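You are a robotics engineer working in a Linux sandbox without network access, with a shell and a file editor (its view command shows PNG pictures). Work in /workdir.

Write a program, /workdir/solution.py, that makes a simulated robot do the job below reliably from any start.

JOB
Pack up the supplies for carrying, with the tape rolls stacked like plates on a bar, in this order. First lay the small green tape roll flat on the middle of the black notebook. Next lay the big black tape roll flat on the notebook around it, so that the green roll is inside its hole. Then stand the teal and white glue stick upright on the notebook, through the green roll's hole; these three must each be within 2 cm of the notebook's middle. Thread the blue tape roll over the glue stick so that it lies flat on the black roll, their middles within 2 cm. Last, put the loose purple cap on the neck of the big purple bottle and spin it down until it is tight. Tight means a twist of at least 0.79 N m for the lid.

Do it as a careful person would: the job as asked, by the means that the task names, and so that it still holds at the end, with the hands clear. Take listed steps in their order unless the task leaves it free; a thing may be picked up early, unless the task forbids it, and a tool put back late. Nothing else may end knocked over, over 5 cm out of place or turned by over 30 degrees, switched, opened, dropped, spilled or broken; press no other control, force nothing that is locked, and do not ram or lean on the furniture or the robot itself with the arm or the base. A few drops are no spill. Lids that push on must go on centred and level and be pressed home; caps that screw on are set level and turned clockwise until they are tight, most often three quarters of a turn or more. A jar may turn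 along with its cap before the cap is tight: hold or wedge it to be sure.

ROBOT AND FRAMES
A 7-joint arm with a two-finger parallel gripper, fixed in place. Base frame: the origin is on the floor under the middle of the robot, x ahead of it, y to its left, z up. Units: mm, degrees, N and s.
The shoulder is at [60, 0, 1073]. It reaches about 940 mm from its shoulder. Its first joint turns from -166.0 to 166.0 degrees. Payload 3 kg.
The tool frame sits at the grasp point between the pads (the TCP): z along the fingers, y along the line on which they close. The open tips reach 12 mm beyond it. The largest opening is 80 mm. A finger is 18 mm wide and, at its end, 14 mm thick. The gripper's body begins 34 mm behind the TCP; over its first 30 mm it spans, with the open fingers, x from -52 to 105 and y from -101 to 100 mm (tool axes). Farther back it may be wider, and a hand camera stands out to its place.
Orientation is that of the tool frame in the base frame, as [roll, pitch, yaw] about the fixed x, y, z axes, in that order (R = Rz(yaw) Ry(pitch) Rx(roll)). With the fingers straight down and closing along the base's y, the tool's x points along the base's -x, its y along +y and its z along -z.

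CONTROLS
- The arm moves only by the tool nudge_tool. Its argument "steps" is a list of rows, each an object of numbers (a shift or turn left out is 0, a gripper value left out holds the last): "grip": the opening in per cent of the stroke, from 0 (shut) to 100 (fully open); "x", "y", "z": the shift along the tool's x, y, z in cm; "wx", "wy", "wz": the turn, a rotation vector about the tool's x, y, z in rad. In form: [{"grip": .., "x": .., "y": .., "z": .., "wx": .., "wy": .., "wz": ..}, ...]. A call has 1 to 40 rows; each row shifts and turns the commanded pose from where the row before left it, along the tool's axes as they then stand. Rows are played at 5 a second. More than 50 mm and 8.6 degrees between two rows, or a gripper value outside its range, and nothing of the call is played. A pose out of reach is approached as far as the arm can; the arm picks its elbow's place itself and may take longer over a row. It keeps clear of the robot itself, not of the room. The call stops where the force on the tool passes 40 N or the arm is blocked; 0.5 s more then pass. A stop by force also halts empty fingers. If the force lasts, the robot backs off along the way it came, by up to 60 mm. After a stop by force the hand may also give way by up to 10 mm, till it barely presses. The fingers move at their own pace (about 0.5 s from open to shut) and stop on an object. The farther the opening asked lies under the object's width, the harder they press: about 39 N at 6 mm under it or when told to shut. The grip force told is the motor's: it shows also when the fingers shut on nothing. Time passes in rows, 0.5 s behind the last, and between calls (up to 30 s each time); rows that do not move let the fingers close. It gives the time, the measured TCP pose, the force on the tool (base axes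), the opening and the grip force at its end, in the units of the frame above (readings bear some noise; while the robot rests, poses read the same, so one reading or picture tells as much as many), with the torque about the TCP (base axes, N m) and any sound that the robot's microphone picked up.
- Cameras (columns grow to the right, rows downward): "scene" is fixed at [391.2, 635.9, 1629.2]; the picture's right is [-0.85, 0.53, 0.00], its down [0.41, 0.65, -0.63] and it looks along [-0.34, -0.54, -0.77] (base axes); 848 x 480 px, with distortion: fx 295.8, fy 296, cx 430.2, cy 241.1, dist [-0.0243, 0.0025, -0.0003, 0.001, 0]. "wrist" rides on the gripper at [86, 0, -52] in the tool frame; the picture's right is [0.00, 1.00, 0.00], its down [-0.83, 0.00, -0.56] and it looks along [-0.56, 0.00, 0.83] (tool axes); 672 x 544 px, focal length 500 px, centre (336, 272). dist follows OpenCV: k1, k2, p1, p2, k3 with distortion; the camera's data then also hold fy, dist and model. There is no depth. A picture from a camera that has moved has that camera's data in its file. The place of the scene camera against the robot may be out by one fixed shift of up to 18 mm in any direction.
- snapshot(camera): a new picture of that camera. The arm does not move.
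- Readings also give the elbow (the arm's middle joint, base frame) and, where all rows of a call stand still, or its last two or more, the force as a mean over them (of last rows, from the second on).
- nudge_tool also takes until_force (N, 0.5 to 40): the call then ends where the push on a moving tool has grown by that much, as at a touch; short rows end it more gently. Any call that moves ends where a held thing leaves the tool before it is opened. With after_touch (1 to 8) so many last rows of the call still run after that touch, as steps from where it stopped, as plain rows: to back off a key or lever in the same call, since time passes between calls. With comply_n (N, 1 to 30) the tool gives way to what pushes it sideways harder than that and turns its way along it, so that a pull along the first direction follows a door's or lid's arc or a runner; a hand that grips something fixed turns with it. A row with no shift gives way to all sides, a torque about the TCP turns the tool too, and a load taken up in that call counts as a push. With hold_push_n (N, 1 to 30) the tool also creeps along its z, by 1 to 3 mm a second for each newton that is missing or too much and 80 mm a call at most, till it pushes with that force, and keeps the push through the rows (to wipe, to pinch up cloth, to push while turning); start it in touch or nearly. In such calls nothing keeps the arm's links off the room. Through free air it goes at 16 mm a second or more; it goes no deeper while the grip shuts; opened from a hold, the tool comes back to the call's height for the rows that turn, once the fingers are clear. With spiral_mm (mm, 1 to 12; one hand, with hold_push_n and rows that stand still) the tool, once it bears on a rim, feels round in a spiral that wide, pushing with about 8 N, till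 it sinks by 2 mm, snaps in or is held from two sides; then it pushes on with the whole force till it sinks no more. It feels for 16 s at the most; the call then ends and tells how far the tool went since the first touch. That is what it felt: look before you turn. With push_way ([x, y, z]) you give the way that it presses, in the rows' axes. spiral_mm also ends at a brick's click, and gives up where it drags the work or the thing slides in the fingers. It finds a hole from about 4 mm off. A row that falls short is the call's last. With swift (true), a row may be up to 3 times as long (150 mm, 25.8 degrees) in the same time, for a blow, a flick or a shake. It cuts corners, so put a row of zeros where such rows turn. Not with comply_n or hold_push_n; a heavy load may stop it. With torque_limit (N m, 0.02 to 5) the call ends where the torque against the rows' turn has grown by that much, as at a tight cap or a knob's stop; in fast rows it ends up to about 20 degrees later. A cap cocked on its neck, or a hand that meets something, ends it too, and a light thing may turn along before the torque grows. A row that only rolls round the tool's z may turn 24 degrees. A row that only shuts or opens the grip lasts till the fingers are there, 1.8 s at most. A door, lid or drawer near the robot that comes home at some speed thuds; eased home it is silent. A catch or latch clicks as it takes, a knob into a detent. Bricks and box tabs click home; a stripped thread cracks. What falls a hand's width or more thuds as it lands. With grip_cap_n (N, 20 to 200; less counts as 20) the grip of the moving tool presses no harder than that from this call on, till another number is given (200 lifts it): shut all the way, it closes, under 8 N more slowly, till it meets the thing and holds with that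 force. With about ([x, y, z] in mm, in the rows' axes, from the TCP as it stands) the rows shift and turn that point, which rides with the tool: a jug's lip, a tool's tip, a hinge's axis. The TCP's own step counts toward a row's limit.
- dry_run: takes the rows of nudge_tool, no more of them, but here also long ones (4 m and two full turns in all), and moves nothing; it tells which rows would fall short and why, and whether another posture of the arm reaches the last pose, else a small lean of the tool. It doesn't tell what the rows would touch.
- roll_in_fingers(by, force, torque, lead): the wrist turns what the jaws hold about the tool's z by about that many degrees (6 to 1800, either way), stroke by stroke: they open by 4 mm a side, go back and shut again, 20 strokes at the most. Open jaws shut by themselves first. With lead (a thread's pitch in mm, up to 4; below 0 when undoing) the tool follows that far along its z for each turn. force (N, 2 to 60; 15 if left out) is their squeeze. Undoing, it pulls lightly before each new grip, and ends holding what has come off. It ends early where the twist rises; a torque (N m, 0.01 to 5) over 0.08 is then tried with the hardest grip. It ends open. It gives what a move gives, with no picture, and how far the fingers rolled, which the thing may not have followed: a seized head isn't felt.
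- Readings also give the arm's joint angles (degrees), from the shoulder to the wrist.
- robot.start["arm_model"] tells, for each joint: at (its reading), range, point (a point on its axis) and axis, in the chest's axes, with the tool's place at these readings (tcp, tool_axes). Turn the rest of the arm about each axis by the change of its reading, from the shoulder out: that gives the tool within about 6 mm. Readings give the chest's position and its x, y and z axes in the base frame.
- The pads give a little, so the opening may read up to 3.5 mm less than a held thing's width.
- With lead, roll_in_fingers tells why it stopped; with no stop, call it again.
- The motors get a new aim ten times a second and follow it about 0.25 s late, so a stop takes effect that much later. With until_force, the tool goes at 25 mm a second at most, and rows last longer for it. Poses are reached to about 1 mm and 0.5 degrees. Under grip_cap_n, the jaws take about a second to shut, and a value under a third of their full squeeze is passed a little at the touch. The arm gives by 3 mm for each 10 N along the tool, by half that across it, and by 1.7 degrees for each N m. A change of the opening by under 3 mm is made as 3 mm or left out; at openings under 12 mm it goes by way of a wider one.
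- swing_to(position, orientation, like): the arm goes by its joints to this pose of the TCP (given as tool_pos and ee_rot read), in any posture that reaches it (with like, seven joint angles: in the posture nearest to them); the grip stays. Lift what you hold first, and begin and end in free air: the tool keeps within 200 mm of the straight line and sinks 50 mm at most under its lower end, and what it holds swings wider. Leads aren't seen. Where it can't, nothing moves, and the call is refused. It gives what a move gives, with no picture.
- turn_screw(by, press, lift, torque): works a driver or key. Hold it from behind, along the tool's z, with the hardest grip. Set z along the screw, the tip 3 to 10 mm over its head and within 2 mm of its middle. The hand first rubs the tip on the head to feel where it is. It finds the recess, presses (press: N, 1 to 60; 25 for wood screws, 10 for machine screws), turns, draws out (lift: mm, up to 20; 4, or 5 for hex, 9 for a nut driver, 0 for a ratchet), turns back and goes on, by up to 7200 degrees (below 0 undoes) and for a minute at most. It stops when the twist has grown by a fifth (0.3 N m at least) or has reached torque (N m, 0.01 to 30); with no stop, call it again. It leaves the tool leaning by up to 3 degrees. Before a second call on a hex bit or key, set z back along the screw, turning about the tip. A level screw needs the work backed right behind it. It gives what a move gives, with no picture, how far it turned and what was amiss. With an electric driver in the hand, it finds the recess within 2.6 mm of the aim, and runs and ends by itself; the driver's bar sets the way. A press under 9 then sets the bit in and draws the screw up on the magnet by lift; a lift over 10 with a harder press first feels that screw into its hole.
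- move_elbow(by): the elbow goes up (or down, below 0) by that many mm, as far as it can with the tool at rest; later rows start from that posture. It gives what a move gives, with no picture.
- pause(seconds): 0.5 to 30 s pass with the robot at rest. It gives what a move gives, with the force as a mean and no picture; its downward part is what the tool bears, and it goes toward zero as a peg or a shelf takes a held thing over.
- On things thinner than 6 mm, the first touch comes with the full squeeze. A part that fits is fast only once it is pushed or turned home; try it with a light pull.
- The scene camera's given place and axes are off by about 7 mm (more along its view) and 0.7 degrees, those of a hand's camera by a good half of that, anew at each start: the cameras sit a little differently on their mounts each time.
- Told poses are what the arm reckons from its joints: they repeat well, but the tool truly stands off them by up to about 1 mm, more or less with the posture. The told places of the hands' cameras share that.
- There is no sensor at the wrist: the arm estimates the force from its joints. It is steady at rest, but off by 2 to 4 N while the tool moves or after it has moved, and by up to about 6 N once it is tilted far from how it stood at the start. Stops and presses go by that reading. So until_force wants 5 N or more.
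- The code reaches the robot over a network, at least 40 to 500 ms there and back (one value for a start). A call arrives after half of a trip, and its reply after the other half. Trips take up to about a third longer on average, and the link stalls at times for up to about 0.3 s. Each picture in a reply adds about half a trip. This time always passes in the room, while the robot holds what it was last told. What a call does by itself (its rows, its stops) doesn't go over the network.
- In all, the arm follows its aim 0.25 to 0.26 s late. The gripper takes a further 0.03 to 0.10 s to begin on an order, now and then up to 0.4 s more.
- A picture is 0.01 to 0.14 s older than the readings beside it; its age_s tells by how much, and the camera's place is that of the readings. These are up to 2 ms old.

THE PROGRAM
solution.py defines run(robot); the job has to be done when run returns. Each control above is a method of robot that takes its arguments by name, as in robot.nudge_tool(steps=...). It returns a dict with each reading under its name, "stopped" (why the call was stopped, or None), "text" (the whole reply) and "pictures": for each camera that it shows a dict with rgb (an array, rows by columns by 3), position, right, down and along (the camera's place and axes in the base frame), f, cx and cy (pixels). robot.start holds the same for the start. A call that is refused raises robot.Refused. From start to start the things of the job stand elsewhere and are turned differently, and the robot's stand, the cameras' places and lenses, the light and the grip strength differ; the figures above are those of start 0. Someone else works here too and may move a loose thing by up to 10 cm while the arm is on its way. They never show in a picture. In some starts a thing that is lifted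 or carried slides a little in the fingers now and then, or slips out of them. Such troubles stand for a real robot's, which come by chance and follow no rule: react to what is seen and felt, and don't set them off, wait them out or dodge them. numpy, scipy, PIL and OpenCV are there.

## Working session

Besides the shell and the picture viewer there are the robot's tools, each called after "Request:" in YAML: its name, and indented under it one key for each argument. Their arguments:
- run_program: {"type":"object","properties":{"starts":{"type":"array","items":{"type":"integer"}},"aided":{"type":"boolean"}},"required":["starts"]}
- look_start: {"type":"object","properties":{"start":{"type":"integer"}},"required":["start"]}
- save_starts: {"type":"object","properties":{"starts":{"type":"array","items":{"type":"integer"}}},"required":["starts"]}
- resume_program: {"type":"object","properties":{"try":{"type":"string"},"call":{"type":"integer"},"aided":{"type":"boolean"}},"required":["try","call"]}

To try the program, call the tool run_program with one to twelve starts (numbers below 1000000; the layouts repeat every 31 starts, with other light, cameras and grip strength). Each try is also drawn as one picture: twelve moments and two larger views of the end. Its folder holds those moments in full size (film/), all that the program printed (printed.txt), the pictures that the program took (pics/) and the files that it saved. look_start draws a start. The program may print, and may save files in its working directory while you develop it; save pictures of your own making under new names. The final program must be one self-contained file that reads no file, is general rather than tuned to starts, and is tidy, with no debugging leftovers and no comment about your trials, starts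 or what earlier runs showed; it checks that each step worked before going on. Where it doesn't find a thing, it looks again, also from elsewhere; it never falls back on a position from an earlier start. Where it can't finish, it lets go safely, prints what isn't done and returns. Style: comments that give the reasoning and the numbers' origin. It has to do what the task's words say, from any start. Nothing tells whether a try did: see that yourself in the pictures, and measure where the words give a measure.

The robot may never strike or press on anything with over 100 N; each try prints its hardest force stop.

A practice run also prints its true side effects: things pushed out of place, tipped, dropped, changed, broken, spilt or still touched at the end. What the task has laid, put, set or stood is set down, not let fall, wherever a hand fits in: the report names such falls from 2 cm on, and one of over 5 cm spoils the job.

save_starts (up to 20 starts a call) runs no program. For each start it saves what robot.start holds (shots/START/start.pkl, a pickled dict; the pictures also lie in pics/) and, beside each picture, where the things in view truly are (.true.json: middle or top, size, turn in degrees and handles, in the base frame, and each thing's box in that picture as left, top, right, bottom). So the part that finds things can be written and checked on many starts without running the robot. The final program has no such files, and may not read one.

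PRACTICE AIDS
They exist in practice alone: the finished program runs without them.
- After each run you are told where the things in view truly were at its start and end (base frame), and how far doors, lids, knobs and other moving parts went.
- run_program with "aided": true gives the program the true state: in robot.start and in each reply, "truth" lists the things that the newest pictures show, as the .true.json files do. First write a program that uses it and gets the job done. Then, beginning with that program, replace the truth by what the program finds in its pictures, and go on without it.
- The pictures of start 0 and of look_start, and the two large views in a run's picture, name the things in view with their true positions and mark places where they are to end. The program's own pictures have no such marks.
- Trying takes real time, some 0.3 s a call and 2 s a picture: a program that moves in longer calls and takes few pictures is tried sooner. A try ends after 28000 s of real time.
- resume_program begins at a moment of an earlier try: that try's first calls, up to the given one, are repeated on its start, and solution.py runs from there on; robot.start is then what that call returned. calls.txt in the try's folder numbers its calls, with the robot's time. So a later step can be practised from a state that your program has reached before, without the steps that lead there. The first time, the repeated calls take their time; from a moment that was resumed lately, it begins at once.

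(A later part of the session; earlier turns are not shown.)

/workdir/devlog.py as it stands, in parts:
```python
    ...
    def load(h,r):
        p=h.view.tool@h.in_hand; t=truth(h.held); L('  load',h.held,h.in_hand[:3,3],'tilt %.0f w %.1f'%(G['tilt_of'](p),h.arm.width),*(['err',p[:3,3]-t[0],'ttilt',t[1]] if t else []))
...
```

```bash
cd /workdir && cat src/p4_job.py
```

```text
# How each thing is taken, in mm: the TCP's distance from its axis and depth under its top, the opening on the way
# down, the width to be expected, and the opening to let go. The big rolls are wider than the hand opens, so they are
# taken by the wall. Depths are as great as the counter, the green roll inside the black one, and the glue stick
# under the palm allow.
Grip = collections.namedtuple('Grip', 'aside depth opening width release')
GRIPS = {'green': Grip(0, 4, 80, 61, 76), 'black': Grip(47.7, 12, 42, 19, 33), 'glue': Grip(0, 25, 60, 24, 40),
         'blue': Grip(47, 5, 40, 17, 24), 'cap': Grip(0, 18, 80, 57, 80)}
STACK = ('green', 'black', 'glue', 'blue')
GUIDES = {'green': 'notebook', 'black': 'green', 'glue': 'green', 'blue': 'glue', 'cap': 'mouth'}   # what each is centred on
HOVER = {'green': 45, 'black': 50, 'glue': 72, 'blue': 72, 'cap': 54}   # 20 mm or more over what it has to pass
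WORDS = {'green': 'the green tape roll', 'black': 'the black tape roll', 'glue': 'the glue stick', 'cap': 'the cap',
         'blue': 'the blue tape roll', 'notebook': 'the notebook', 'mouth': 'the bottle'}
PALM = 34.0          # the gripper's body begins this far behind the TCP
TOUCH = 6.0          # N; the force estimate is off by up to 4 N on the move
STIFFNESS = 2.0      # N per mm that the commanded pose lies under the hand


def as_pose(place):
    return pose_of(place[..., :3, 3], place[..., :3, :3])


def poses_round(place, in_hand):
    """All poses of the hand that put a round thing, held as `in_hand`, at the place."""
    poses = as_pose(place @ place_of(np.zeros(3), turn(np.outer(range(0, 360, 12), UP))) @ np.linalg.inv(in_hand))
    return poses[(poses[:, 3] >= SPIN_RANGE[0]) & (poses[:, 3] <= SPIN_RANGE[1])]


def loaded_balls(name, in_hand):
    """Balls over the closed hand and both rims of what it holds."""
    shape = SHAPES[name]
    rims = np.vstack([circle(12) * (shape.radius - 9) + end * (shape.height / 2 - 9) * UP for end in (-1, 1)])
    return np.vstack([hand_balls(GRIPS[name].width), np.column_stack([apply(in_hand, rims), np.full(len(rims), 10)])])


class Handler:
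    """Looks for, takes, carries and sets down the things on the counter."""

    def __init__(self, robot):
        self.robot, self.arm = robot, Arm(robot)
        self.mount_error = np.zeros(3)
        self.bench = None
        self.view = None      # the latest picture
        self.held = None      # the name of the thing in the hand,
        self.in_hand = None   # its place in the tool frame,
        self.home = None      # and the place that it was taken from
        self.stale = set()    # things that may no longer be where they were last seen

    # Moving

    def go(self, *corners, **options):
        if not self.arm.move(*corners, **options):
            raise Trouble(self.arm.reading['stopped'] or 'a pose was out of reach')

    def balls(self):
        return loaded_balls(self.held, self.in_hand) if self.held else hand_balls(self.arm.width)

    def travel(self, goal):
        def toll(poses):
            """A load may slip, so it is kept low and over the counter."""
            height = np.maximum(poses[:, 2] - self.bench.level - 90, 0)
            return 1 + bool(self.held) * (height / 200 + 5 * (self.bench.overhang(poses) > -20))

        self.go(*plan(self.arm.aim, goal, self.balls(), self.bench.posts([self.held]), toll), step=30)
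        self.arm.raise_elbow()

    def feel_down(self, pose, beyond):
        """Lowers the hand to a touch, at most `beyond` mm under the pose; gives how far above the pose that came."""
        if self.arm.move(raised(pose, -beyond), step=4, until_force=TOUCH):
            return None
        return self.arm.aim[2] - pose[2]

    def gaps(self, poses, balls, skip, rise):
        """The clearance of poses that are entered from `rise` mm straight above. Only fingers and load may come down to the counter."""
        posts = self.bench.posts(skip, floor=False)
        gaps = [clearance(raised(poses, dz), balls, posts) for dz in np.linspace(0, rise, 4)]
        return np.min(gaps + [clearance(poses, hand_balls(0)[:-4], self.bench.posts(skip)[:1]) + 10], 0)

    def easiest(self, poses, gaps):
        """The index of the pose with most room, least tilt and least turning of the wrist."""
        if gaps.max() < -5:   # the posts are some 5 mm fatter than the things that they cover
            raise Trouble('there is no room for the hand')
        tilts = np.abs(poses[:, 4:]) @ [1, 0.4] + 0.2 * np.maximum(poses[:, 5], 0)   # a low camera sees little
        turning = np.abs(poses[:, 3] - self.arm.aim[3]) + np.abs(poses[:, 3] - 20)
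        return int(np.argmax(2 * np.minimum(gaps, 10) + np.minimum(gaps, 25) - tilts - 0.02 * turning))

    # Looking

    def picture(self):
        return self.robot.snapshot(camera='wrist')['pictures']['wrist']

    def look(self):
        self.view = View(self.picture(), self.mount_error, finger_corners(self.arm.width))
        if self.held:
            self.check_load()
            self.view = self.view.without([corners_of(self.held, self.view.tool @ self.in_hand, 4)])
        return self.view

    def check_load(self):
        """Makes sure that the load is still there, and follows it if it has slid down in the fingers."""
        if abs(self.arm.width - GRIPS[self.held].width) > 5:
            raise Trouble(WORDS[self.held] + ' is not properly in the hand')
        shape, place = SHAPES.get('held ' + self.held, SHAPES[self.held]), self.view.tool @ self.in_hand
        slid, match = refine([self.view], shape, place, [0, 0, 9, 0, 0, 0], (7, 4, 2.5), 0.25, prior=0.01)
        # Little of the load is in sight, so only a clearly better fit counts.
        if match > outline_match(self.view, shape, place[None], 2.5, 0.25)[0][0] + 0.15:
            self.in_hand = np.linalg.inv(self.view.tool) @ slid

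    def sweep(self, rings):
        """Pictures from high over the counter, along arcs (radius, bearings) round the robot."""
        pictures = []
        for radius, bearings in rings:
            for bearing in sorted(bearings, reverse=bool(azimuth(self.arm.aim) > np.mean(bearings))):
                # Some 300 mm over the shoulder, the hand is well above the bottle and sees half a metre of counter.
                self.arm.swing(np.array([*(SHOULDER + radius * heading(bearing))[:2], 1500 - 0.31 * radius, 0, 0, 2]))
                pictures.append(self.picture())
        return pictures

    def views_of(self, pictures):
        return [View(picture, self.mount_error, finger_corners(self.arm.width)) for picture in pictures]

    def survey(self):
        self.arm.grip(STROKE)
        near = self.sweep([(390, range(-55, 96, 25))])
        far = self.sweep([(550, range(-40, 81, 30))])
        self.mount_error = calibrate(near + far, self.arm.width)[0]
        views = self.views_of(near + far)
        bench = Bench(views)
        for rings in ((), [(330, range(-92, 110, 25)), (480, range(-80, 100, 25))]):
            views += self.views_of(self.sweep(rings))
            missing = [WORDS[name] for name in WORDS if not bench.find_afar(name, views)]
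            if not missing:
                bench.map_clutter(views)
                self.bench = bench
                return
        raise Trouble('not found: ' + ', '.join(missing))

    def overlook(self, name, spin):
        """Looks at the surroundings of a thing from 330 mm away, with an empty hand."""
        target = self.bench.places[name][:3, 3]
        poses = np.array([[*target, spin, 0, pitch] for pitch in range(-30, 31, 10)], float)
        poses = pose_of(target - axes_of(poses) @ apply(MOUNT, np.array([[0, 0, 330.0]]))[0], axes_of(poses))
        gaps = clearance(poses, self.balls(), self.bench.posts())
        if gaps.max() < MARGIN:
            return False
        self.travel(poses[self.easiest(poses, gaps)])
        return self.bench.find_near(name, self.look())

    def hunt(self, name):
        """Finds a thing again: from several sides round where it was, then all over the counter."""
        self.stale.add(name)
        if not any(self.overlook(name, spin) for spin in (0, 90, 170, -80)):
            self.travel(np.array([*(SHOULDER + 390 * heading(azimuth(self.arm.aim)))[:2], 1380, 0, 0, 0]))
            if not self.bench.find_afar(name, self.views_of(self.sweep([(360, range(-67, 110, 25)), (550, range(-55, 96, 30))]))):
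                raise Trouble('not found: ' + WORDS[name])
        self.stale.discard(name)

    def viewpoint(self, name, pose):
        """A free pose near the given one from which the named thing is in sight past the load."""
        shifts = np.array([(x, y, z) for x in (40, 0, -40, -80) for y in range(-120, 121, 30) for z in (0, 40, 80, 130)])
        poses = pose_of(pose[:3] + shifts @ turn((azimuth(pose) + pose[3]) * UP).T, np.tile(axes_of(pose), (len(shifts), 1, 1)))
        places = self.view.tool @ np.linalg.inv(tool_place(poses)) @ self.bench.places[name]
        shares = outline_match(self.view, SHAPES[name], places, 10)[1]
        gaps = clearance(poses, self.balls(), self.bench.posts([self.held]))
        scores = (100 * np.minimum(shares, 0.6 if name == 'notebook' else 0.9) - np.abs(shifts) @ [0.08, 0.08, 0.15]
                  + 10 * np.minimum(gaps - MARGIN, 0) - np.maximum(self.bench.overhang(poses), 0))
        return poses[np.argmax(scores)]

    # Taking and setting down

    def goal(self, name):
        """Where the thing is to end. A cap's rim comes to rest 3.5 mm under the mouth."""
        guide = self.bench.places[GUIDES[name]][:3, 3]
        foot = guide[2] - 3.5 if name == 'cap' else self.bench.level + SUPPORTS[3 if name == 'blue' else 1]
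        return place_of([*guide[:2], foot + SHAPES[name].height / 2])

    def placings(self, name, in_hand, home=None):
        """The poses that put the thing at its goal, or else at `home`, with their clearances."""
        skip = (name,) if home is not None else (name, 'mouth') if name == 'cap' else STACK[:STACK.index(name) + 1]
        # The blue roll goes down 9 mm off centre, which leaves the finger in its hole room beside the glue stick.
        aside = 9 * np.sign(np.linalg.inv(in_hand)[1, 3]) * (name == 'blue' and home is None)
        poses = poses_round(self.goal(name) if home is None else home, in_hand @ place_of([0, -aside, 0]))
        return poses, self.gaps(poses, loaded_balls(name, in_hand), skip, HOVER[name])

    def placing(self, home=None):
        poses, gaps = self.placings(self.held, self.in_hand, home)
        return poses[self.easiest(poses, gaps)]

    def choose_grasp(self, name, rise):
        """The pose from which to take a thing. The hand keeps its pitch, so that must suit the goal as well."""
        grip, poses, gaps = GRIPS[name], [], []
        for pitch in range(-28, 29, 4):
            for aside in {grip.aside, -grip.aside}:
                in_hand = np.linalg.inv(place_of([0, aside, SHAPES[name].height / 2 - grip.depth], turn([0, pitch, 0]) @ DOWN))
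                poses.append(poses_round(self.bench.places[name], in_hand))
                here = self.gaps(poses[-1], hand_balls(grip.opening), (name,), rise)
                gaps.append(np.minimum(here, self.placings(name, in_hand)[1].max()))
        poses = np.vstack(poses)
        return poses[self.easiest(poses, np.concatenate(gaps))]

    def approach(self, name):
        """Brings the open fingers just over a thing; gives the grasp, or None if the thing is not where it was."""
        grip, place = GRIPS[name], self.bench.places[name]
        low = grip.depth + TIP + 15
        # The way there ends with the tips above the small things, wherever those may stand by now.
        high = max(low + 30, self.bench.level + 125 - (place[2, 3] + SHAPES[name].height / 2 - grip.depth))
        grasp = self.choose_grasp(name, high)
        relative = np.linalg.inv(place) @ tool_place(grasp)
        self.arm.grip(grip.opening)
        self.travel(raised(grasp, high))
        for height in (high, low):
            self.go(raised(grasp, height), step=25)
            seen = self.bench.find_near(name, self.look())
            now = self.bench.places[name]
            if not seen or np.linalg.norm(now[:3, 3] - place[:3, 3]) > 20 or abs(tilt_of(now) - tilt_of(place)) > 10:
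                self.go(raised(grasp, high))
                if not seen:
                    self.hunt(name)
                return None
            grasp = as_pose(now @ relative)
        self.go(raised(grasp, low))
        return grasp

    def take(self, name):
        """Grips a thing and lifts it clear of where it stood."""
        for _ in range(4):
            grasp = self.approach(name)
            if grasp is not None:
                break
        else:
            raise Trouble(WORDS[name] + ' is never where it was just seen')
        self.stale.add(name)
        self.go(grasp, step=5, until_force=8)
        self.arm.grip(0)
        place = self.bench.places[name]
        if abs(self.arm.width - GRIPS[name].width) > 5:
            raise Trouble('the fingers missed ' + WORDS[name])
        self.held, self.in_hand = name, np.linalg.inv(tool_place(self.arm.measured())) @ place
        self.home = place_of([*place[:2, 3], place[2, 3]])
        gripped = self.in_hand
        self.go(raised(grasp, 30), step=10)
        self.look()
        if np.linalg.norm((self.in_hand - gripped)[:3, 3]) > 0.4 * (GRIPS[name].depth + TIP):
            raise Trouble(WORDS[name] + ' slid in the fingers')
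        if place[2, 3] > self.bench.resting_level(name) + 7:   # out of the stack, it must clear the rest first
            self.go(raised(grasp, HOVER[name]), step=10)

    def let_go(self):
        """Opens the fingers round the thing just set down and draws them out upward."""
        name, self.held = self.held, None
        self.bench.places[name] = tool_place(self.arm.aim) @ self.in_hand
        self.arm.grip(GRIPS[name].release)
        self.go(raised(self.arm.aim, GRIPS[name].depth + TIP + 15), step=10)

    def bring(self):
        """Carries the load until it hovers over its goal, seen afresh; gives the pose that sets it down."""
        name, guide = self.held, GUIDES[self.held]
        for extra in (0, 60, 120):
            before = self.bench.places[guide]
            self.travel(self.viewpoint(guide, raised(self.placing(), HOVER[name] + extra)))
            if self.bench.find_near(guide, self.look()) and flat_distance(before[:3, 3], self.bench.places[guide][:3, 3]) < 20:
                break
        else:
            self.stale.add(guide)
            raise Trouble(WORDS[guide] + ' is not where it was')
        before = self.bench.places[guide]
        self.travel(raised(self.placing(), HOVER[name]))
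        self.look()
        # Where the load does not hide it, the guide is measured once more from here.
        if self.bench.share_in_sight(guide, self.view) > 0.5 and not (
                self.bench.find_near(guide, self.view) and flat_distance(before[:3, 3], self.bench.places[guide][:3, 3]) < 20):
            self.stale.add(guide)
            raise Trouble(WORDS[guide] + ' is not where it was')
        pose = self.placing()
        self.go(raised(pose, HOVER[name]))
        return pose

    def put_back(self):
        """Sets the load down where it was taken from."""
        pose = self.placing(self.home)
        if flat_distance(pose, self.arm.aim) > 10:
            self.travel(raised(pose, HOVER[self.held]))
        self.go(np.array([*pose[:2], self.arm.aim[2], *pose[3:]]))
        self.feel_down(pose, 15)
        self.let_go()
```

```bash
cd /workdir && cat src/p5_run.py; cat devlog.py; cat build.sh; cat score.py; cat replay.py
```

```text
TIGHT = 0.79       # N m, as the job asks
SEAL = 0.046       # N m that the twist grows for each degree past the cap's seat
FOOTING = 0.0133   # N m of twist that the counter holds for each newton with which the bottle bears on it
WEIGHT = 17.0      # N, of the full bottle
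SPAN = 14.0        # degrees each way in a stroke, so that a bottle that turns along stays within the 30 allowed


class Job(Handler):
    """The steps of the job, each checked before the next."""

    def __init__(self, robot):
        super().__init__(robot)
        self.capped = False
        self.twist = 0.0   # N m that the cap is reckoned to hold
        self.push = 33.0   # N on the cap; calls stop at 40 N, and the force swings by some 6 N in swift rows

    def in_place(self, name):
        """Flat, at its height and near the middle, a thing can only be round or inside the others as it should.

        The job allows 20 mm; the green roll gets less, since the others are centred on it."""
        place, middle = self.bench.places[name], self.bench.places['black' if name == 'blue' else 'notebook']
        return (tilt_of(place) < 6 and abs(place[2, 3] - self.goal(name)[2, 3]) < 7
                and flat_distance(place[:3, 3], middle[:3, 3]) < (12 if name == 'green' else 18))

    def set_down(self, name):
        """Takes a thing to its goal, and lets go only once it is felt to stand at the right height."""
        self.take(name)
        for _ in range(2):
            pose = self.bring()
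            if name in STACK and not all(map(self.in_place, STACK[:STACK.index(name)])):
                raise Trouble('the stack has been disturbed')
            height = self.feel_down(pose, 15)
            if name == 'cap' and height is not None and height > 20:
                height = self.feel_round(pose)
            if self.arm.width < 5:
                break
            if height is not None and height < 8:
                return self.let_go()
            self.go(raised(pose, HOVER[name]), step=10)
        raise Trouble(WORDS[name] + ' does not go down to its place')

    def stack(self, name):
        self.set_down(name)
        self.go(raised(self.arm.aim, 45))
        if not self.bench.find_near(name, self.look()):
            self.hunt(name)
        self.stale.discard(name)
        if not self.in_place(name):
            raise Trouble(WORDS[name] + ' did not come to lie in its place')

    # The cap

    def feel_round(self, pose):
        """The cap has just 1 mm of play on the neck, so from the rim it is felt home; gives its height over the pose."""
        self.arm.play([{}] * 3, hold_push_n=8, spiral_mm=6, push_way=(axes_of(pose).T @ -UP).tolist())
        self.arm.aim = self.arm.measured()
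        return self.arm.aim[2] - pose[2]

    def cap_pose(self, height, spins):
        """The least leaning pose on the bottle's axis, `height` mm over the mouth, from which the hand can turn to these spins."""
        point = self.bench.places['mouth'][:3, 3] + height * UP
        for lean in range(0, 33, 2):
            poses = np.array([[*point, spin, 0, -lean] for spin in spins], float)
            if clearance(poses, hand_balls(STROKE)[:-4], self.bench.posts(('cap', 'mouth'))).min() >= MARGIN:
                return np.array([*point, 0, 0, -lean])
        raise Trouble('the bottle is out of reach')

    def press(self, force):
        """Moves the commanded pose up or down until the hand bears on the cap with this force."""
        for _ in range(5):
            missing = force - self.arm.reading['ft_force'][2]
            if abs(missing) < 1.5:
                break
            self.arm.move(raised(self.arm.aim, -np.clip(missing / STIFFNESS, -15, 7)), step=2)

    def spin_to(self, above, spin):
        self.arm.move(np.array([*above[:2], self.arm.aim[2], spin, *above[4:]]))

    def grip_cap(self, above, spin):
        """Takes the cap with the palm on its top: the palm carries the push and leaves the pads' friction for the twist."""
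        self.spin_to(above, spin)
        self.press(12)
        self.arm.grip(0)
        if abs(self.arm.width - GRIPS['cap'].width) > 3:
            self.capped = False
            self.stale |= {'cap', 'mouth'}
            raise Trouble('the cap is not on the bottle')

    def release_cap(self, above, stood=None):
        """Lets go of the cap. Before that, a bottle that has turned along is turned back; unpressed, it follows."""
        if stood is not None:
            self.press(0)
            self.spin_to(above, stood)
        self.arm.grip(STROKE)
        self.go(np.array([*above[:3], self.arm.aim[3], *above[4:]]))

    def screw_down(self):
        """Turns the cap clockwise, stroke by stroke, till the bottle turns along; then tightens it.

        The arm's own estimate of the torque is too coarse for this, so the camera watches the bottle."""
        top = SHAPES['cap'].height - 3.5
        clear = self.cap_pose(top + TIP + 20, [0])
        self.travel(clear)
        self.go(self.cap_pose(top - PALM + 16, (-SPAN, SPAN + 4)), step=10)
        self.feel_down(self.arm.aim, 30)
        above = raised(self.arm.aim, 3)
        self.go(above)
        views = {}
        for spin in np.linspace(-SPAN, SPAN, 5):
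            self.spin_to(above, spin)
            views[spin] = self.look()
        dial = Dial(views)
        for _ in range(int(400 / SPAN)):   # two full turns and more
            self.grip_cap(above, SPAN)
            self.spin_to(above, -SPAN)
            stood = dial.read(self.look())
            if stood > 3 - SPAN:
                self.release_cap(above, stood)
                break
            self.release_cap(above)
        # The reckoned twist runs high if the cap creeps in the fingers, so there is a fifth to spare, and a second grip.
        for grips in range(4):
            if (grips >= 2 and self.twist > 1.2 * TIGHT) or not self.tighten(above, dial):
                break
        self.go(clear, step=10)
        if self.twist < TIGHT:
            raise Trouble('the cap is not tight yet')

    def tighten(self, above, dial):
        """Tightens the cap further in one grip; tells whether it was on its seat at all.

        The one hand cannot hold the bottle too, so it presses the bottle onto the counter."""
        self.grip_cap(above, 10)
        self.press(self.push)
        self.spin_to(above, -8)
        first = dial.read(self.look())
        if first < -2:
            self.release_cap(above, first)
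            return False
        # The bottle has slid, which tells the twist so far. For the rest it is rocked: back from rest, and at once
        # sharply clockwise. Its inertia adds to the twist at each sharp turn, and the cap keeps what it gains.
        self.twist = max(self.twist, FOOTING * (WEIGHT + self.push))
        axis = np.radians(axes_of(self.arm.aim).T @ UP)
        rows = [dict(zip(('wx', 'wy', 'wz'), map(float, angle * axis))) for angle in (25.5, -25.5, 0)]
        for _ in range(6):
            self.press(self.push)
            if not self.arm.play(rows * 13, swift=True):
                self.push -= 1
                self.arm.aim = self.arm.measured()
                self.spin_to(above, -8)
        last = dial.read(self.look())
        self.twist += SEAL * (first - last)
        self.release_cap(above, last)
        return True

    # The whole

    def work(self):
        if self.bench is None:
            self.survey()
        for name in sorted(self.stale):
            self.hunt(name)
        for name in STACK:
            if not self.in_place(name):
                self.stack(name)
        if not self.capped:
            self.set_down('cap')
            self.stale.discard('cap')
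            self.capped = True
        if self.twist < TIGHT:
            self.screw_down()

    def recover(self):
        """Frees the hand after a trouble: a load is put back, and the fingers leave upward."""
        if self.held and self.arm.width > 5:
            try:
                return self.put_back()
            except Trouble:
                if self.held and self.arm.width > 5:
                    self.feel_down(self.arm.aim, 300)
                    return self.let_go()
        if self.held:   # it has dropped, so the search begins under the hand
            below = (tool_place(self.arm.aim) @ self.in_hand)[:2, 3]
            self.bench.places[self.held], self.held = place_of([*below, self.bench.resting_level(self.held)]), None
        else:
            self.arm.grip(self.arm.width + 10)
        self.arm.move(raised(self.arm.aim, 70), step=15)

    def undone(self):
        steps = [f'{WORDS[name]} is not in its place' for name in STACK
                 if self.bench is None or name in self.stale or not self.in_place(name)]
        return steps + ['the cap is not screwed on tight'] * (self.twist < TIGHT)


def run(robot):
    job = Job(robot)
    for _ in range(12):
        try:
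            job.work()
            break
        except Trouble as trouble:
            print('Trouble:', trouble)
        try:
            job.recover()
        except Trouble as trouble:
            print('Trouble:', trouble)
    print('Not done: ' + '; '.join(job.undone()) if job.undone() else 'Done.')
import numpy as np, pickle, functools, time, traceback
from dev import Spy, NAMES
np.set_printoptions(precision=1,suppress=True,linewidth=170)
def instrument(G):
    run0=G['run']; S={}
    def L(*a): print('%4d %6.1f'%(len(S['spy'].log)-1,S['job'].arm.reading['time']),*a,file=S['f'],flush=True)
    def truth(k):
        t=S['spy'].T.get(NAMES['bottle' if k=='mouth' else k])
        if not t: return None
        c=np.array(t['centre'],float)
        if k=='mouth': c[2]+=111.5
        return c,t['tilt']
    def wrap(cls,name,after=None,before=None):
        if not hasattr(cls,name): return
        f=getattr(cls,name)
        def g(self,*a,**k):
            if before: before(self,*a,**k)
            try: r=f(self,*a,**k)
            except G['Trouble'] as e:
                if not getattr(e,'told',0): e.told=1; L('TROUBLE in',name,str(e)[:110])
                raise
            if after: after(self,r,*a,**k)
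            return r
        setattr(cls,name,g)
    B,H,J=G['Bench'],G['Handler'],G['Job']
    def found(b,r,name,view):
        p=b.places.get(name); t=truth(name)
        m=G['outline_match'](b.unhidden(view,name,p[:3,3]),G['SHAPES'][name],p[None],1.5,.4) if r and not isinstance(view,list) else [[0],[0]]
        L('  see',name,r,*([p[:3,3],'tilt %.0f m %.2f sh %.2f lvl %.1f'%(G['tilt_of'](p),m[0][0],m[1][0],b.level)] if r else []),*(['err',p[:3,3]-t[0],'ttilt',t[1]] if t and r else [t] if t else []))
    wrap(B,'find_near',found); wrap(B,'find_afar',found)
    def load(h,r):
        p=h.view.tool@h.in_hand; t=truth(h.held); L('  load',h.held,h.in_hand[:3,3],'tilt %.0f w %.1f'%(G['tilt_of'](p),h.arm.width),*(['err',p[:3,3]-t[0],'ttilt',t[1]] if t else []))
    wrap(H,'check_load',load)
    def elbow(h): return 'elbow %.0f'%np.cross(G['heading'](G['azimuth'](h.arm.aim)),np.array(h.arm.reading['elbow'])-G['SHOULDER'])[2]
    wrap(H,'travel',lambda h,r,g:L('travel',g,elbow(h)))
    wrap(H,'sweep',lambda h,r,g:L('sweep',len(r),elbow(h),h.arm.reading['joint angles']))
    wrap(H,'survey',lambda h,r:L('survey',h.mount_error,h.bench.level))
    def ez(h,r,p,g): S['gap']=g[r]
    wrap(H,'easiest',ez)
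    wrap(H,'choose_grasp',lambda h,r,n,*a:L('grasp',n,r,'gap %.0f'%S['gap']))
    wrap(H,'bring',lambda h,r:L('place',h.held,r,'gap %.0f'%S['gap']))
    wrap(H,'feel_down',lambda h,r,*a,**k:L('touch',r if r is None else round(r,1),'z %.1f'%h.arm.aim[2],h.arm.reading['ft_force']))
    for n in ('take','hunt','put_back','let_go','stand_up'): wrap(H,n,before=lambda h,*a,n=n:(L(n.upper(),*[x for x in a if isinstance(x,str)]),setattr(S['spy'],'tag',n+' '+' '.join(x for x in a if isinstance(x,str)))))
    for n in ('recover','screw_down','tighten','work','stack','set_down'): wrap(J,n,before=lambda h,*a,n=n:L(n.upper()) if n in('recover','screw_down','tighten') else 0)
    def cap(h,r,*a,**k):
        R=h.arm.reading; T=S['spy'].T; d=T.get(NAMES['bottle']); l=T.get('lid')
        L('  cap',sys._getframe(1).f_locals.get('name',''),h.arm.measured(),'F',R['ft_force'],'Tz',R['ft_torque'][2],'w',R['width'],*(['B',d['centre'][:2],d['yaw'],d['tilt'],'lid',l['centre'][2],l['tilt'],'rel',(d['yaw']-l['yaw'])%360] if d and l else []),(R['stopped'] or '')[:50])
    import sys
    for n in ('grip_cap','feel_round'): wrap(J,n,cap)
    def dial(d,r,v):
        h=S['job']; R=h.arm.reading; T=S['spy'].T; b=T.get(NAMES['bottle']); l=T.get('lid'); m=h.arm.measured()
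        L('  dial %.2f spin %.1f'%(r,m[3]),'Fz',R['ft_force'][2],'Tz',R['ft_torque'][2],'defl %.1f'%(m[2]-h.arm.aim[2]),'z %.1f'%m[2],*(['Byaw',b['yaw'],'rel',(b['yaw']-l['yaw'])%360] if b and l else []))
    wrap(G['Dial'],'read',dial)
    import os
    mode=open('/workdir/mode.txt').read().split() if os.path.exists('/workdir/mode.txt') else []
    if 'caponly' in mode: J.in_place=lambda h,n:True
    wrap(J,'__init__',lambda j,r,*a:S.update(job=j))
    def run(robot):
        S['spy']=Spy(robot); S['f']=open('trace.txt','w')
        try: run0(S['spy'])
        finally: S['spy'].save()
    return run
#!/bin/bash
# build.sh [dev]
cd /workdir; cat src/p[0-9]_*.py > solution.py; [ "$1" = dev ] && cat src/dev_tail.py >> solution.py; python3 -m pyflakes solution.py 2>/dev/null; python3 -c "import runpy; runpy.run_path('solution.py')"; wc -l solution.py
"""score.py runs... : one line per run from log/trace (aided) """
import sys,pickle,glob,re,numpy as np
for d in sys.argv[1:]:
    try: t=open(d+'/trace.txt').read()
    except: print(d,'no trace'); continue
    rels=np.array([float(x) for x in re.findall(r'(?:cap grip_cap|dial) .* rel ([\d.]+)',t)])
    past=np.sum((np.diff(rels)+180)%360-180)-240 if len(rels) else None
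    by=np.array([float(x) for x in re.findall(r'Byaw (\S+)',t)]); by=(by-by[0]+180)%360-180 if len(by) else np.zeros(1)
    tr=re.findall(r'^ *(\d+) .*TROUBLE in (.*)',t,re.M)
    print(d[5:],'past',past,'bottle',by.min(),'x',t.count('TIGHTEN'),'|',open(d+'/printed.txt').read().strip().split('\n')[-1][:80],'|',[(a,b[:60]) for a,b in tr])
import pickle,glob,sys,numpy as np
sys.path.insert(0,'/workdir')
np.set_printoptions(precision=1,suppress=True,linewidth=170)
class Stop(Exception): pass
class Fake:
    class Refused(Exception): pass
    def __init__(s,run,until=10**9):
        s.L=pickle.load(open(run+'/log.pkl','rb')); s.start=s.L[0][2]; s.i=0; s.until=until
    def __getattr__(s,name):
        def f(**k):
            if s.i>=s.until or s.i+1>=len(s.L): raise Stop()
            n,kk,r=s.L[s.i+1]
            if n!=name:
                if name=='swing_to': raise s.Refused()
                raise Stop('diverged at %d: %s vs %s'%(s.i+1,name,n))
            s.i+=1; return r
        return f
def load(run=None):
    G={}; src=open(run+'/solution.py').read().split('# ---- development only')[0] if run else ''.join(open(f).read() for f in sorted(glob.glob('/workdir/src/p[0-9]_*.py')))
    exec(src,G); return G
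def upto(G,run,until):
    """replays the run; gives the job as it stands when it makes call until+1"""
    r=Fake(run,until); S={}; i0=G['Job'].__init__
    def init(j,rb): i0(j,rb); S['job']=j
    G['Job'].__init__=init
    try: G['run'](r)
    except Stop as e: print('stopped',r.i,e)
    G['Job'].__init__=i0
    return S['job'],r
```

```bash
cd /workdir && ls runs | tail -30; cat runs/045_start12/trace.txt | sed -n 1,120p | cut -c1-200; cat dev.py; cat src/dev_tail.py
```

```text
035_start6
036_start0
036_start1
036_start13
036_start19
036_start3
036_start4
037_start6
038_start37
038_start50
039_start6
040_start35
040_start44
040_start50
040_start56
041_start56
042_start36
042_start50
042_start56
042_start58
043_start50
044_start50
045_start10
045_start11
045_start12
045_start14
045_start15
045_start16
045_start18
045_start9
  15   15.6 sweep 7 elbow -10 [101.4, -20.9, -4.5, 93.8, -1.9, 108.9, 1.8]
  25   28.0 sweep 5 elbow 2 [-35.1, 5.1, -5.1, 73.2, 0.2, 103.7, -0.1]
  25   28.0   see black True [789.9 299.6 934. ] tilt 0 m 0.00 sh 0.00 lvl 910.0 err [-5.1  4.6  0. ] ttilt 0
  25   28.0   see blue True [851.1  87.2 922.5] tilt 0 m 0.00 sh 0.00 lvl 910.0 err [-0.9  4.2  0.5] ttilt 0
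  25   28.0 sweep 0 elbow 2 [-35.1, 5.1, -5.1, 73.2, 0.2, 103.7, -0.1]
  25   28.0   see green True [365.  373.1 919.6] tilt 0 m 0.00 sh 0.00 lvl 910.1 err [-3.   3.1  0.6] ttilt 0
  25   28.0   see black True [789.8 299.6 934.1] tilt 0 m 0.00 sh 0.00 lvl 910.1 err [-5.2  4.6  0.1] ttilt 0
  25   28.0   see glue True [754.6 181.1 958.6] tilt 0 m 0.00 sh 0.00 lvl 910.1 err [1.6 5.1 0.6] ttilt 0
  25   28.0   see cap True [208.6 613.7 930.1] tilt 0 m 0.00 sh 0.00 lvl 910.1 err [-3.4  5.7  0.1] ttilt 0
  25   28.0   see blue True [851.1  87.2 922.6] tilt 0 m 0.00 sh 0.00 lvl 910.1 err [-0.9  4.2  0.6] ttilt 0
  25   28.0   see notebook True [526.4 453.3 916.6] tilt 0 m 0.00 sh 0.00 lvl 910.1 err [-2.6  2.3  0.6] ttilt 0
  25   28.0   see mouth True [ 337.   557.2 1162.6] tilt 0 m 0.00 sh 0.00 lvl 910.1 err [-2.   2.2  0.1] ttilt 0
  25   28.0 survey [ 3.4  1.9 -3.6] 910.065734969558
  25   28.0 TAKE green
  25   28.0 grasp green [365.  373.1 925.1  21.3   0.    0. ] gap 29
  28   57.8 travel [ 365.   373.1 1035.1   21.3    0.     0. ] elbow 46
  30   58.7   see green True [366.7 370.7 919.7] tilt 0 m 0.97 sh 1.00 lvl 910.2 err [-1.3  0.7  0.7] ttilt 0
  32   60.5   see green True [367.3 370.1 919.8] tilt 0 m 0.99 sh 1.00 lvl 910.3 err [-0.7  0.1  0.8] ttilt 0
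  37   66.6   load green [ 1.3 -0.4  8.8] tilt 0 w 60.6 err [-0.4 -0.6  0.8] ttilt 0
  39   70.8 travel [ 506.8  419.9 1026.6   16.9   -0.2   -0.4] elbow -6
  40   70.8   load green [ 1.3 -0.4  8.8] tilt 1 w 60.6 err [-0.6 -1.3  0.1] ttilt 0
  40   70.8   see notebook True [525.  449.8 916.8] tilt 0 m 0.78 sh 0.75 lvl 910.3 err [-4.  -1.2  0.8] ttilt 0
  41   72.6 travel [525.3 451.1 986.6  16.   -0.2  -0.4] elbow -10
  42   72.6   load green [ 1.3 -0.4  8.8] tilt 1 w 60.6 err [-0.2 -1.7  0.4] ttilt 1
  43   73.8 place green [525.3 451.1 941.6  16.   -0.2  -0.4] gap 25
  44   77.4 touch 0.2 z 941.8 [0.4, -1.5, 1.6]
  44   77.4 LET_GO
  48   81.0   see green True [525.1 452.3 932.8] tilt 0 m 0.96 sh 1.00 lvl 910.3 err [-0.9  0.3  0.8] ttilt 0
  48   81.0 TAKE black
  48   81.0 grasp black [754.3 331.5 946.1  22.5   0.    0. ] gap 25
  50   85.5 travel [ 754.3  331.5 1035.3   22.5    0.     0. ] elbow -1
  52   86.4   see black True [793.9 296.1 933.6] tilt 0 m 0.97 sh 0.94 lvl 909.6 err [-1.1  1.1 -0.4] ttilt 0
  54   88.0   see black True [794.4 295.8 933.4] tilt 0 m 0.95 sh 0.51 lvl 909.4 err [-0.6  0.8 -0.6] ttilt 0
  59   93.9   load black [  0.2 -48.   10.1] tilt 0 w 19.5 err [-0.5 -1.4 -0.9] ttilt 0
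  60   97.7 travel [ 561.4  473.5 1006.6   76.6    0.1    0.1] elbow -31
  61   97.7   load black [  0.2 -48.   10.1] tilt 0 w 19.5 err [ 0.3  0.1 -0.6] ttilt 0
  61   97.7   see green True [524.3 452.1 931.9] tilt 0 m 0.93 sh 0.98 lvl 909.4 err [-1.7  0.1 -0.1] ttilt 0
  62   99.8 travel [ 482.7  428.3 1006.6   74.6    0.1    0.1] elbow -22
  63   99.8   load black [  0.2 -48.   10.1] tilt 1 w 19.5 err [ 0.3 -0.  -0.4] ttilt 0
  64  101.1 place black [482.7 428.3 956.6  74.6   0.1   0.1] gap 28
  65  104.7 touch 0.2 z 956.8 [0.9, -0.1, -1.5]
  65  104.7 LET_GO
  69  108.4   see black True [522.5 452.3 946.4] tilt 0 m 0.78 sh 0.94 lvl 909.4 err [-0.5  0.3 -0.6] ttilt 0
  69  108.4 TAKE glue
  69  108.4 grasp glue [754.6 181.1 982.1  21.4   0.    0. ] gap 44
  71  113.7 travel [ 754.6  181.1 1064.1   21.4    0.     0. ] elbow 2
  73  114.6   see glue True [752.5 176.7 957.9] tilt 0 m 0.87 sh 1.00 lvl 909.4 err [-0.5  0.7 -0.1] ttilt 0
  75  116.3   see glue True [752.3 176.1 957.9] tilt 0 m 0.90 sh 1.00 lvl 909.4 err [-0.7  0.1 -0.1] ttilt 0
  80  123.2   load glue [ 2.1 -0.9 24.2] tilt 1 w 23.8 err [-0.3 -1.1 -1.2] ttilt 0
  81  126.8 TROUBLE in travel stopped in row 11: the held thing left the tool; the commanded pose is now the measured one
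  81  126.8 RECOVER
  82  128.5 HUNT glue
  83  130.2 travel [ 499.6  360.7 1178.3    0.     0.     0. ] elbow -1
  84  130.2   see glue True [581.7 441.6 967.1] tilt 21 m 0.55 sh 0.72 lvl 909.4 err [-22.3 -20.4  32.1] ttilt 90
  84  130.2 TAKE glue
  84  130.2 grasp glue [575.6 447.6 989.  -66.3  -7.3  -0.2] gap 11
  86  135.5 travel [ 575.6  447.6 1071.   -66.3   -7.3   -0.2] elbow -5
  88  136.3   see glue True [575.1 438.3 964.4] tilt 34 m 0.51 sh 0.60 lvl 909.4 err [-28.9 -23.7  29.4] ttilt 90
  89  137.9 grasp glue [564.1 445.6 983.8 -78.3   2.1  -6.2] gap 0
  91  140.6 travel [ 564.1  445.6 1065.8  -78.3    2.1   -6.2] elbow -1
  93  141.5   see glue False (array([604., 462., 935.]), 90)
  94  142.9 HUNT glue
  95  146.4 travel [ 499.3  373.8 1184.8    0.     0.     0. ] elbow -2
  96  146.4   see glue True [590.1 449.5 955. ] tilt 25 m 0.55 sh 0.72 lvl 909.4 err [-13.9 -12.5  20. ] ttilt 90
  96  146.4 grasp glue [585.6 458.3 976.3 -53.2 -19.7   0.7] gap 7
  98  151.5 travel [ 585.6  458.3 1058.3  -53.2  -19.7    0.7] elbow 10
 100  152.4   see glue False (array([604., 462., 935.]), 90)
 101  153.7 HUNT glue
 102  157.1 travel [ 514.2  385.1 1175.4    0.     0.     0. ] elbow -5
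 103  157.1   see glue True [583.7 484.4 954.7] tilt 26 m 0.52 sh 0.47 lvl 909.4 err [-20.3  22.4  19.7] ttilt 90
 103  157.1 grasp glue [582.3 474.1 975.7 -15.9  22.1  -2.2] gap 8
 105  161.3 travel [ 582.3  474.1 1057.7  -15.9   22.1   -2.2] elbow -39
 107  162.1   see glue False (array([604., 462., 935.]), 90)
 108  163.5 HUNT glue
 109  165.7 travel [ 510.6  416.8 1175.1    0.     0.     0. ] elbow -9
 110  165.7   see glue True [578.1 466.4 957.9] tilt 0 m 0.43 sh 0.41 lvl 909.4 err [-25.9   4.4  22.9] ttilt 90
 110  165.7 TROUBLE in take the glue stick is never where it was just seen
 110  165.7 RECOVER
 112  169.0 TAKE glue
 112  169.0 grasp glue [578.1 466.4 981.4 -30.7   0.    0. ] gap 3
 114  172.5 travel [ 578.1  466.4 1063.4  -30.7    0.     0. ] elbow -15
 116  173.4   see glue False (array([604., 462., 935.]), 90)
 117  174.7 HUNT glue
 118  176.7 travel [ 504.2  399.8 1178.3    0.     0.     0. ] elbow -7
 119  176.7   see glue True [586.8 472.1 942.5] tilt 0 m 0.44 sh 0.43 lvl 909.4 err [-17.2  10.1   7.5] ttilt 90
 119  176.7 grasp glue [586.8 472.1 966.  -30.6   0.    0. ] gap 6
 121  180.3 travel [ 586.8  472.1 1048.   -30.6    0.     0. ] elbow -11
 123  181.2   see glue True [583.8 488.2 945.4] tilt 13 m 0.46 sh 0.48 lvl 909.4 err [-20.2  26.2  10.4] ttilt 90
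 124  182.6 grasp glue [579.8 484.8 968.3  -6.9   1.1  -0.9] gap 4
 126  185.5 travel [ 579.8  484.8 1050.3   -6.9    1.1   -0.9] elbow -19
 128  186.4   see glue False (array([604., 462., 935.]), 90)
 129  187.7 HUNT glue
 130  189.7 travel [ 511.   420.4 1165.8    0.     0.     0. ] elbow -9
 131  189.7   see glue True [582.2 470.7 949.6] tilt 0 m 0.46 sh 0.41 lvl 909.4 err [-21.8   8.7  14.6] ttilt 90
 131  189.7 grasp glue [582.2 470.7 973.1 -30.8   0.    0. ] gap 2
 133  193.4 travel [ 582.2  470.7 1055.1  -30.8    0.     0. ] elbow -14
 135  194.2   see glue False (array([604., 462., 935.]), 90)
 136  195.6 HUNT glue
 137  197.6 travel [ 508.3  404.1 1170.     0.     0.     0. ] elbow -7
 138  197.6   see glue True [585.2 471.2 945.2] tilt 0 m 0.45 sh 0.41 lvl 909.4 err [-18.8   9.2  10.2] ttilt 90
 138  197.6 TROUBLE in take the glue stick is never where it was just seen
 138  197.6 RECOVER
 140  200.8 TAKE glue
 140  200.8 grasp glue [585.2 471.2 968.7 -30.6   0.    0. ] gap 5
 142  204.3 travel [ 585.2  471.2 1050.7  -30.6    0.     0. ] elbow -16
 144  205.2   see glue False (array([604., 462., 935.]), 90)
 145  206.5 HUNT glue
 146  208.5 travel [ 511.1  404.7 1165.6    0.     0.     0. ] elbow -9
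 147  208.5   see glue True [586.6 471.7 943.2] tilt 0 m 0.43 sh 0.43 lvl 909.4 err [-17.4   9.7   8.2] ttilt 90
 147  208.5 grasp glue [586.6 471.7 966.7 -30.6   0.    0. ] gap 6
 149  212.1 travel [ 586.6  471.7 1048.7  -30.6    0.     0. ] elbow -16
 151  213.0   see glue False (array([604., 462., 935.]), 90)
 152  214.3 HUNT glue
 153  216.3 travel [ 512.4  405.3 1163.6    0.     0.     0. ] elbow -9
 154  216.3   see glue False (array([604., 462., 935.]), 90)
 155  220.7 travel [ 653.   397.6 1163.6   98.     0.     0. ] elbow -24
 156  220.7   see glue True [576.4 459.5 917.4] tilt 44 m 0.50 sh 0.44 lvl 909.4 err [-27.6  -2.5 -17.6] ttilt 90
 156  220.7 TROUBLE in easiest there is no room for the hand
 156  220.7 RECOVER
 158  224.5 TAKE glue
import pickle, numpy as np, time
np.set_printoptions(precision=1,suppress=True,linewidth=170)
class Spy:
    """logs all calls and replies (with truth when aided)"""
    def __init__(s,robot):
        s._r=robot; s.start=robot.start; s.Refused=robot.Refused; s.log=[('start',{},robot.start)]; s.T={}; s.upd(robot.start); s.tag=''; s.verbose=False
    def upd(s,r):
        for t in r.get('truth',[]) or []: s.T[t['name']]=t
    def __getattr__(s,name):
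        def f(**k):
            r=getattr(s._r,name)(**k); s.upd(r); r2=dict(r); r2['tag']=s.tag; r2['T']=dict(s.T); s.log.append((name,k,r2))
            if s.verbose and 'tool_pos' in r: print('   #%d'%(len(s.log)-1),r['time'],r['tool_pos'],r['ee_rot'],'F',r['ft_force'],'Tz',r['ft_torque'][2],'w',r['width'],(r['stopped'] or '')[:70],[k for k in r if 'reach' in k or 'sound' in k or 'hear' in k] or '')
            return r
        return f
    def save(s): pickle.dump(s.log,open('log.pkl','wb'))
NAMES={'green':'insulating tape','black':'duct tape','blue':'masking tape','glue':'glue stick','notebook':'notebook','bottle':'laundry detergent','cap':'lid'}


# ---- development only: logging
import sys; sys.path.insert(0,'/workdir')
import devlog; run=devlog.instrument(globals())
```

```bash
cd /workdir && ls runs/045_start12 runs/045_start12/pics | head -100; sed -n 70,100p runs/045_start12/calls.txt | cut -c1-220; cat runs/045_start12/printed.txt | tail -30
```

```text
runs/045_start12:
calls.txt
film
film.png
log.pkl
pics
printed.txt
solution.py
trace.txt

runs/045_start12/pics:
000_scene.json
000_scene.png
000_wrist.json
000_wrist.png
003_wrist.json
003_wrist.png
006_wrist.json
006_wrist.png
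008_wrist.json
008_wrist.png
010_wrist.json
010_wrist.png
013_wrist.json
013_wrist.png
015_wrist.json
015_wrist.png
018_wrist.json
018_wrist.png
021_wrist.json
021_wrist.png
023_wrist.json
023_wrist.png
026_wrist.json
026_wrist.png
028_wrist.json
028_wrist.png
030_wrist.json
030_wrist.png
038_wrist.json
038_wrist.png
040_wrist.json
040_wrist.png
046_wrist.json
046_wrist.png
050_wrist.json
050_wrist.png
052_wrist.json
052_wrist.png
059_wrist.json
059_wrist.png
064_wrist.json
064_wrist.png
067_wrist.json
067_wrist.png
073_wrist.json
073_wrist.png
075_wrist.json
075_wrist.png
078_wrist.json
078_wrist.png
085_wrist.json
085_wrist.png
090_wrist.json
090_wrist.png
092_wrist.json
092_wrist.png
098_wrist.json
098_wrist.png
103_wrist.json
103_wrist.png
108_wrist.json
108_wrist.png
113_wrist.json
113_wrist.png
117_wrist.json
117_wrist.png
122_wrist.json
122_wrist.png
125_wrist.json
125_wrist.png
130_wrist.json
130_wrist.png
133_wrist.json
133_wrist.png
140_wrist.json
140_wrist.png
143_wrist.json
143_wrist.png
148_wrist.json
148_wrist.png
153_wrist.json
153_wrist.png
156_wrist.json
156_wrist.png
161_wrist.json
161_wrist.png
164_wrist.json
164_wrist.png
171_wrist.json
70 110.1 s nudge_tool
71 113.7 s nudge_tool
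72 114.6 s nudge_tool
73 114.8 s snapshot
74 116.3 s nudge_tool
75 116.5 s snapshot
76 117.7 s nudge_tool
77 120.6 s nudge_tool
78 121.9 s nudge_tool
79 123.2 s nudge_tool
80 123.4 s snapshot
81 126.8 s nudge_tool
82 128.5 s nudge_tool
83 130.2 s nudge_tool
84 130.4 s snapshot
85 132.3 s nudge_tool
86 135.5 s nudge_tool
87 136.3 s nudge_tool
88 136.5 s snapshot
89 137.9 s nudge_tool
90 139.1 s nudge_tool
91 140.6 s nudge_tool
92 141.5 s nudge_tool
93 141.7 s snapshot
94 142.9 s nudge_tool
95 146.4 s nudge_tool
96 146.6 s snapshot
97 148.0 s nudge_tool
98 151.5 s nudge_tool
99 152.4 s nudge_tool
100 152.6 s snapshot
Trouble: stopped in row 11: the held thing left the tool; the commanded pose is now the measured one
Trouble: the glue stick is never where it was just seen
Trouble: the glue stick is never where it was just seen
Trouble: there is no room for the hand
Trouble: there is no room for the hand
Trouble: there is no room for the hand
Trouble: there is no room for the hand
Trouble: there is no room for the hand
Trouble: there is no room for the hand
Trouble: there is no room for the hand
Trouble: there is no room for the hand
Trouble: there is no room for the hand
Not done: the glue stick is not in its place; the blue tape roll is not in its place; the cap is not screwed on tight
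```

```bash
cd /workdir && python3 -c "
import pickle,cv2,numpy as np
L=pickle.load(open('runs/045_start12/log.pkl','rb'))
ims=[]
for i in (80,84,88,156):
    im=L[i][2]['pictures']['wrist']['rgb'][...,::-1].copy(); ims.append(im); 
    print(i,[t for t in L[i][2]['truth'] if t['name']=='glue stick'])
cv2.imwrite('/tmp/a.png',np.vstack([np.hstack(ims[:2]),np.hstack(ims[2:])]))
print(L[81][2]['text'])
"

```

```text
80 [{'name': 'glue stick', 'centre': [752.0, 177.0, 989.0], 'size': [25.0, 24.0, 97.0], 'yaw': -144.0, 'tilt': 0, 'foot_top_z': [940.0, 1037.0]}]
84 [{'name': 'glue stick', 'centre': [604.0, 462.0, 935.0], 'size': [25.0, 24.0, 97.0], 'yaw': 158.0, 'tilt': 90, 'foot_top_z': [918.0, 953.0]}]
88 [{'name': 'glue stick', 'centre': [604.0, 462.0, 935.0], 'size': [25.0, 24.0, 97.0], 'yaw': 158.0, 'tilt': 90, 'foot_top_z': [918.0, 953.0]}]
156 [{'name': 'glue stick', 'centre': [604.0, 462.0, 935.0], 'size': [25.0, 24.0, 97.0], 'yaw': 158.0, 'tilt': 90, 'foot_top_z': [918.0, 953.0]}]
time: 126.8
tool_pos: [576.9, 426.2, 1067.5]
ee_rot: [179.9, -0.3, -119.2]
ft_force: [0.1, -0.6, 1.3]
ft_torque: [-0.05, -0.02, 0.0]
width: 0.0
gripper_force: 29.7
joint angles: [30.5, 22.4, 10.8, 88.8, -4.4, 69.5, -18.7]
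elbow: [220.0, 112.9, 1334.1]
joints allow a turn about the tool's z of: [140.0, -200.0]
chest position: [-0.1, 0.2, 1073.1]
chest axes: [[1.0, 0.0001, 0.0], [-0.0001, 1.0, 0.0], [0.0, 0.0, 1.0]]
stopped in row 11: the held thing left the tool; the commanded pose is now the measured one
```

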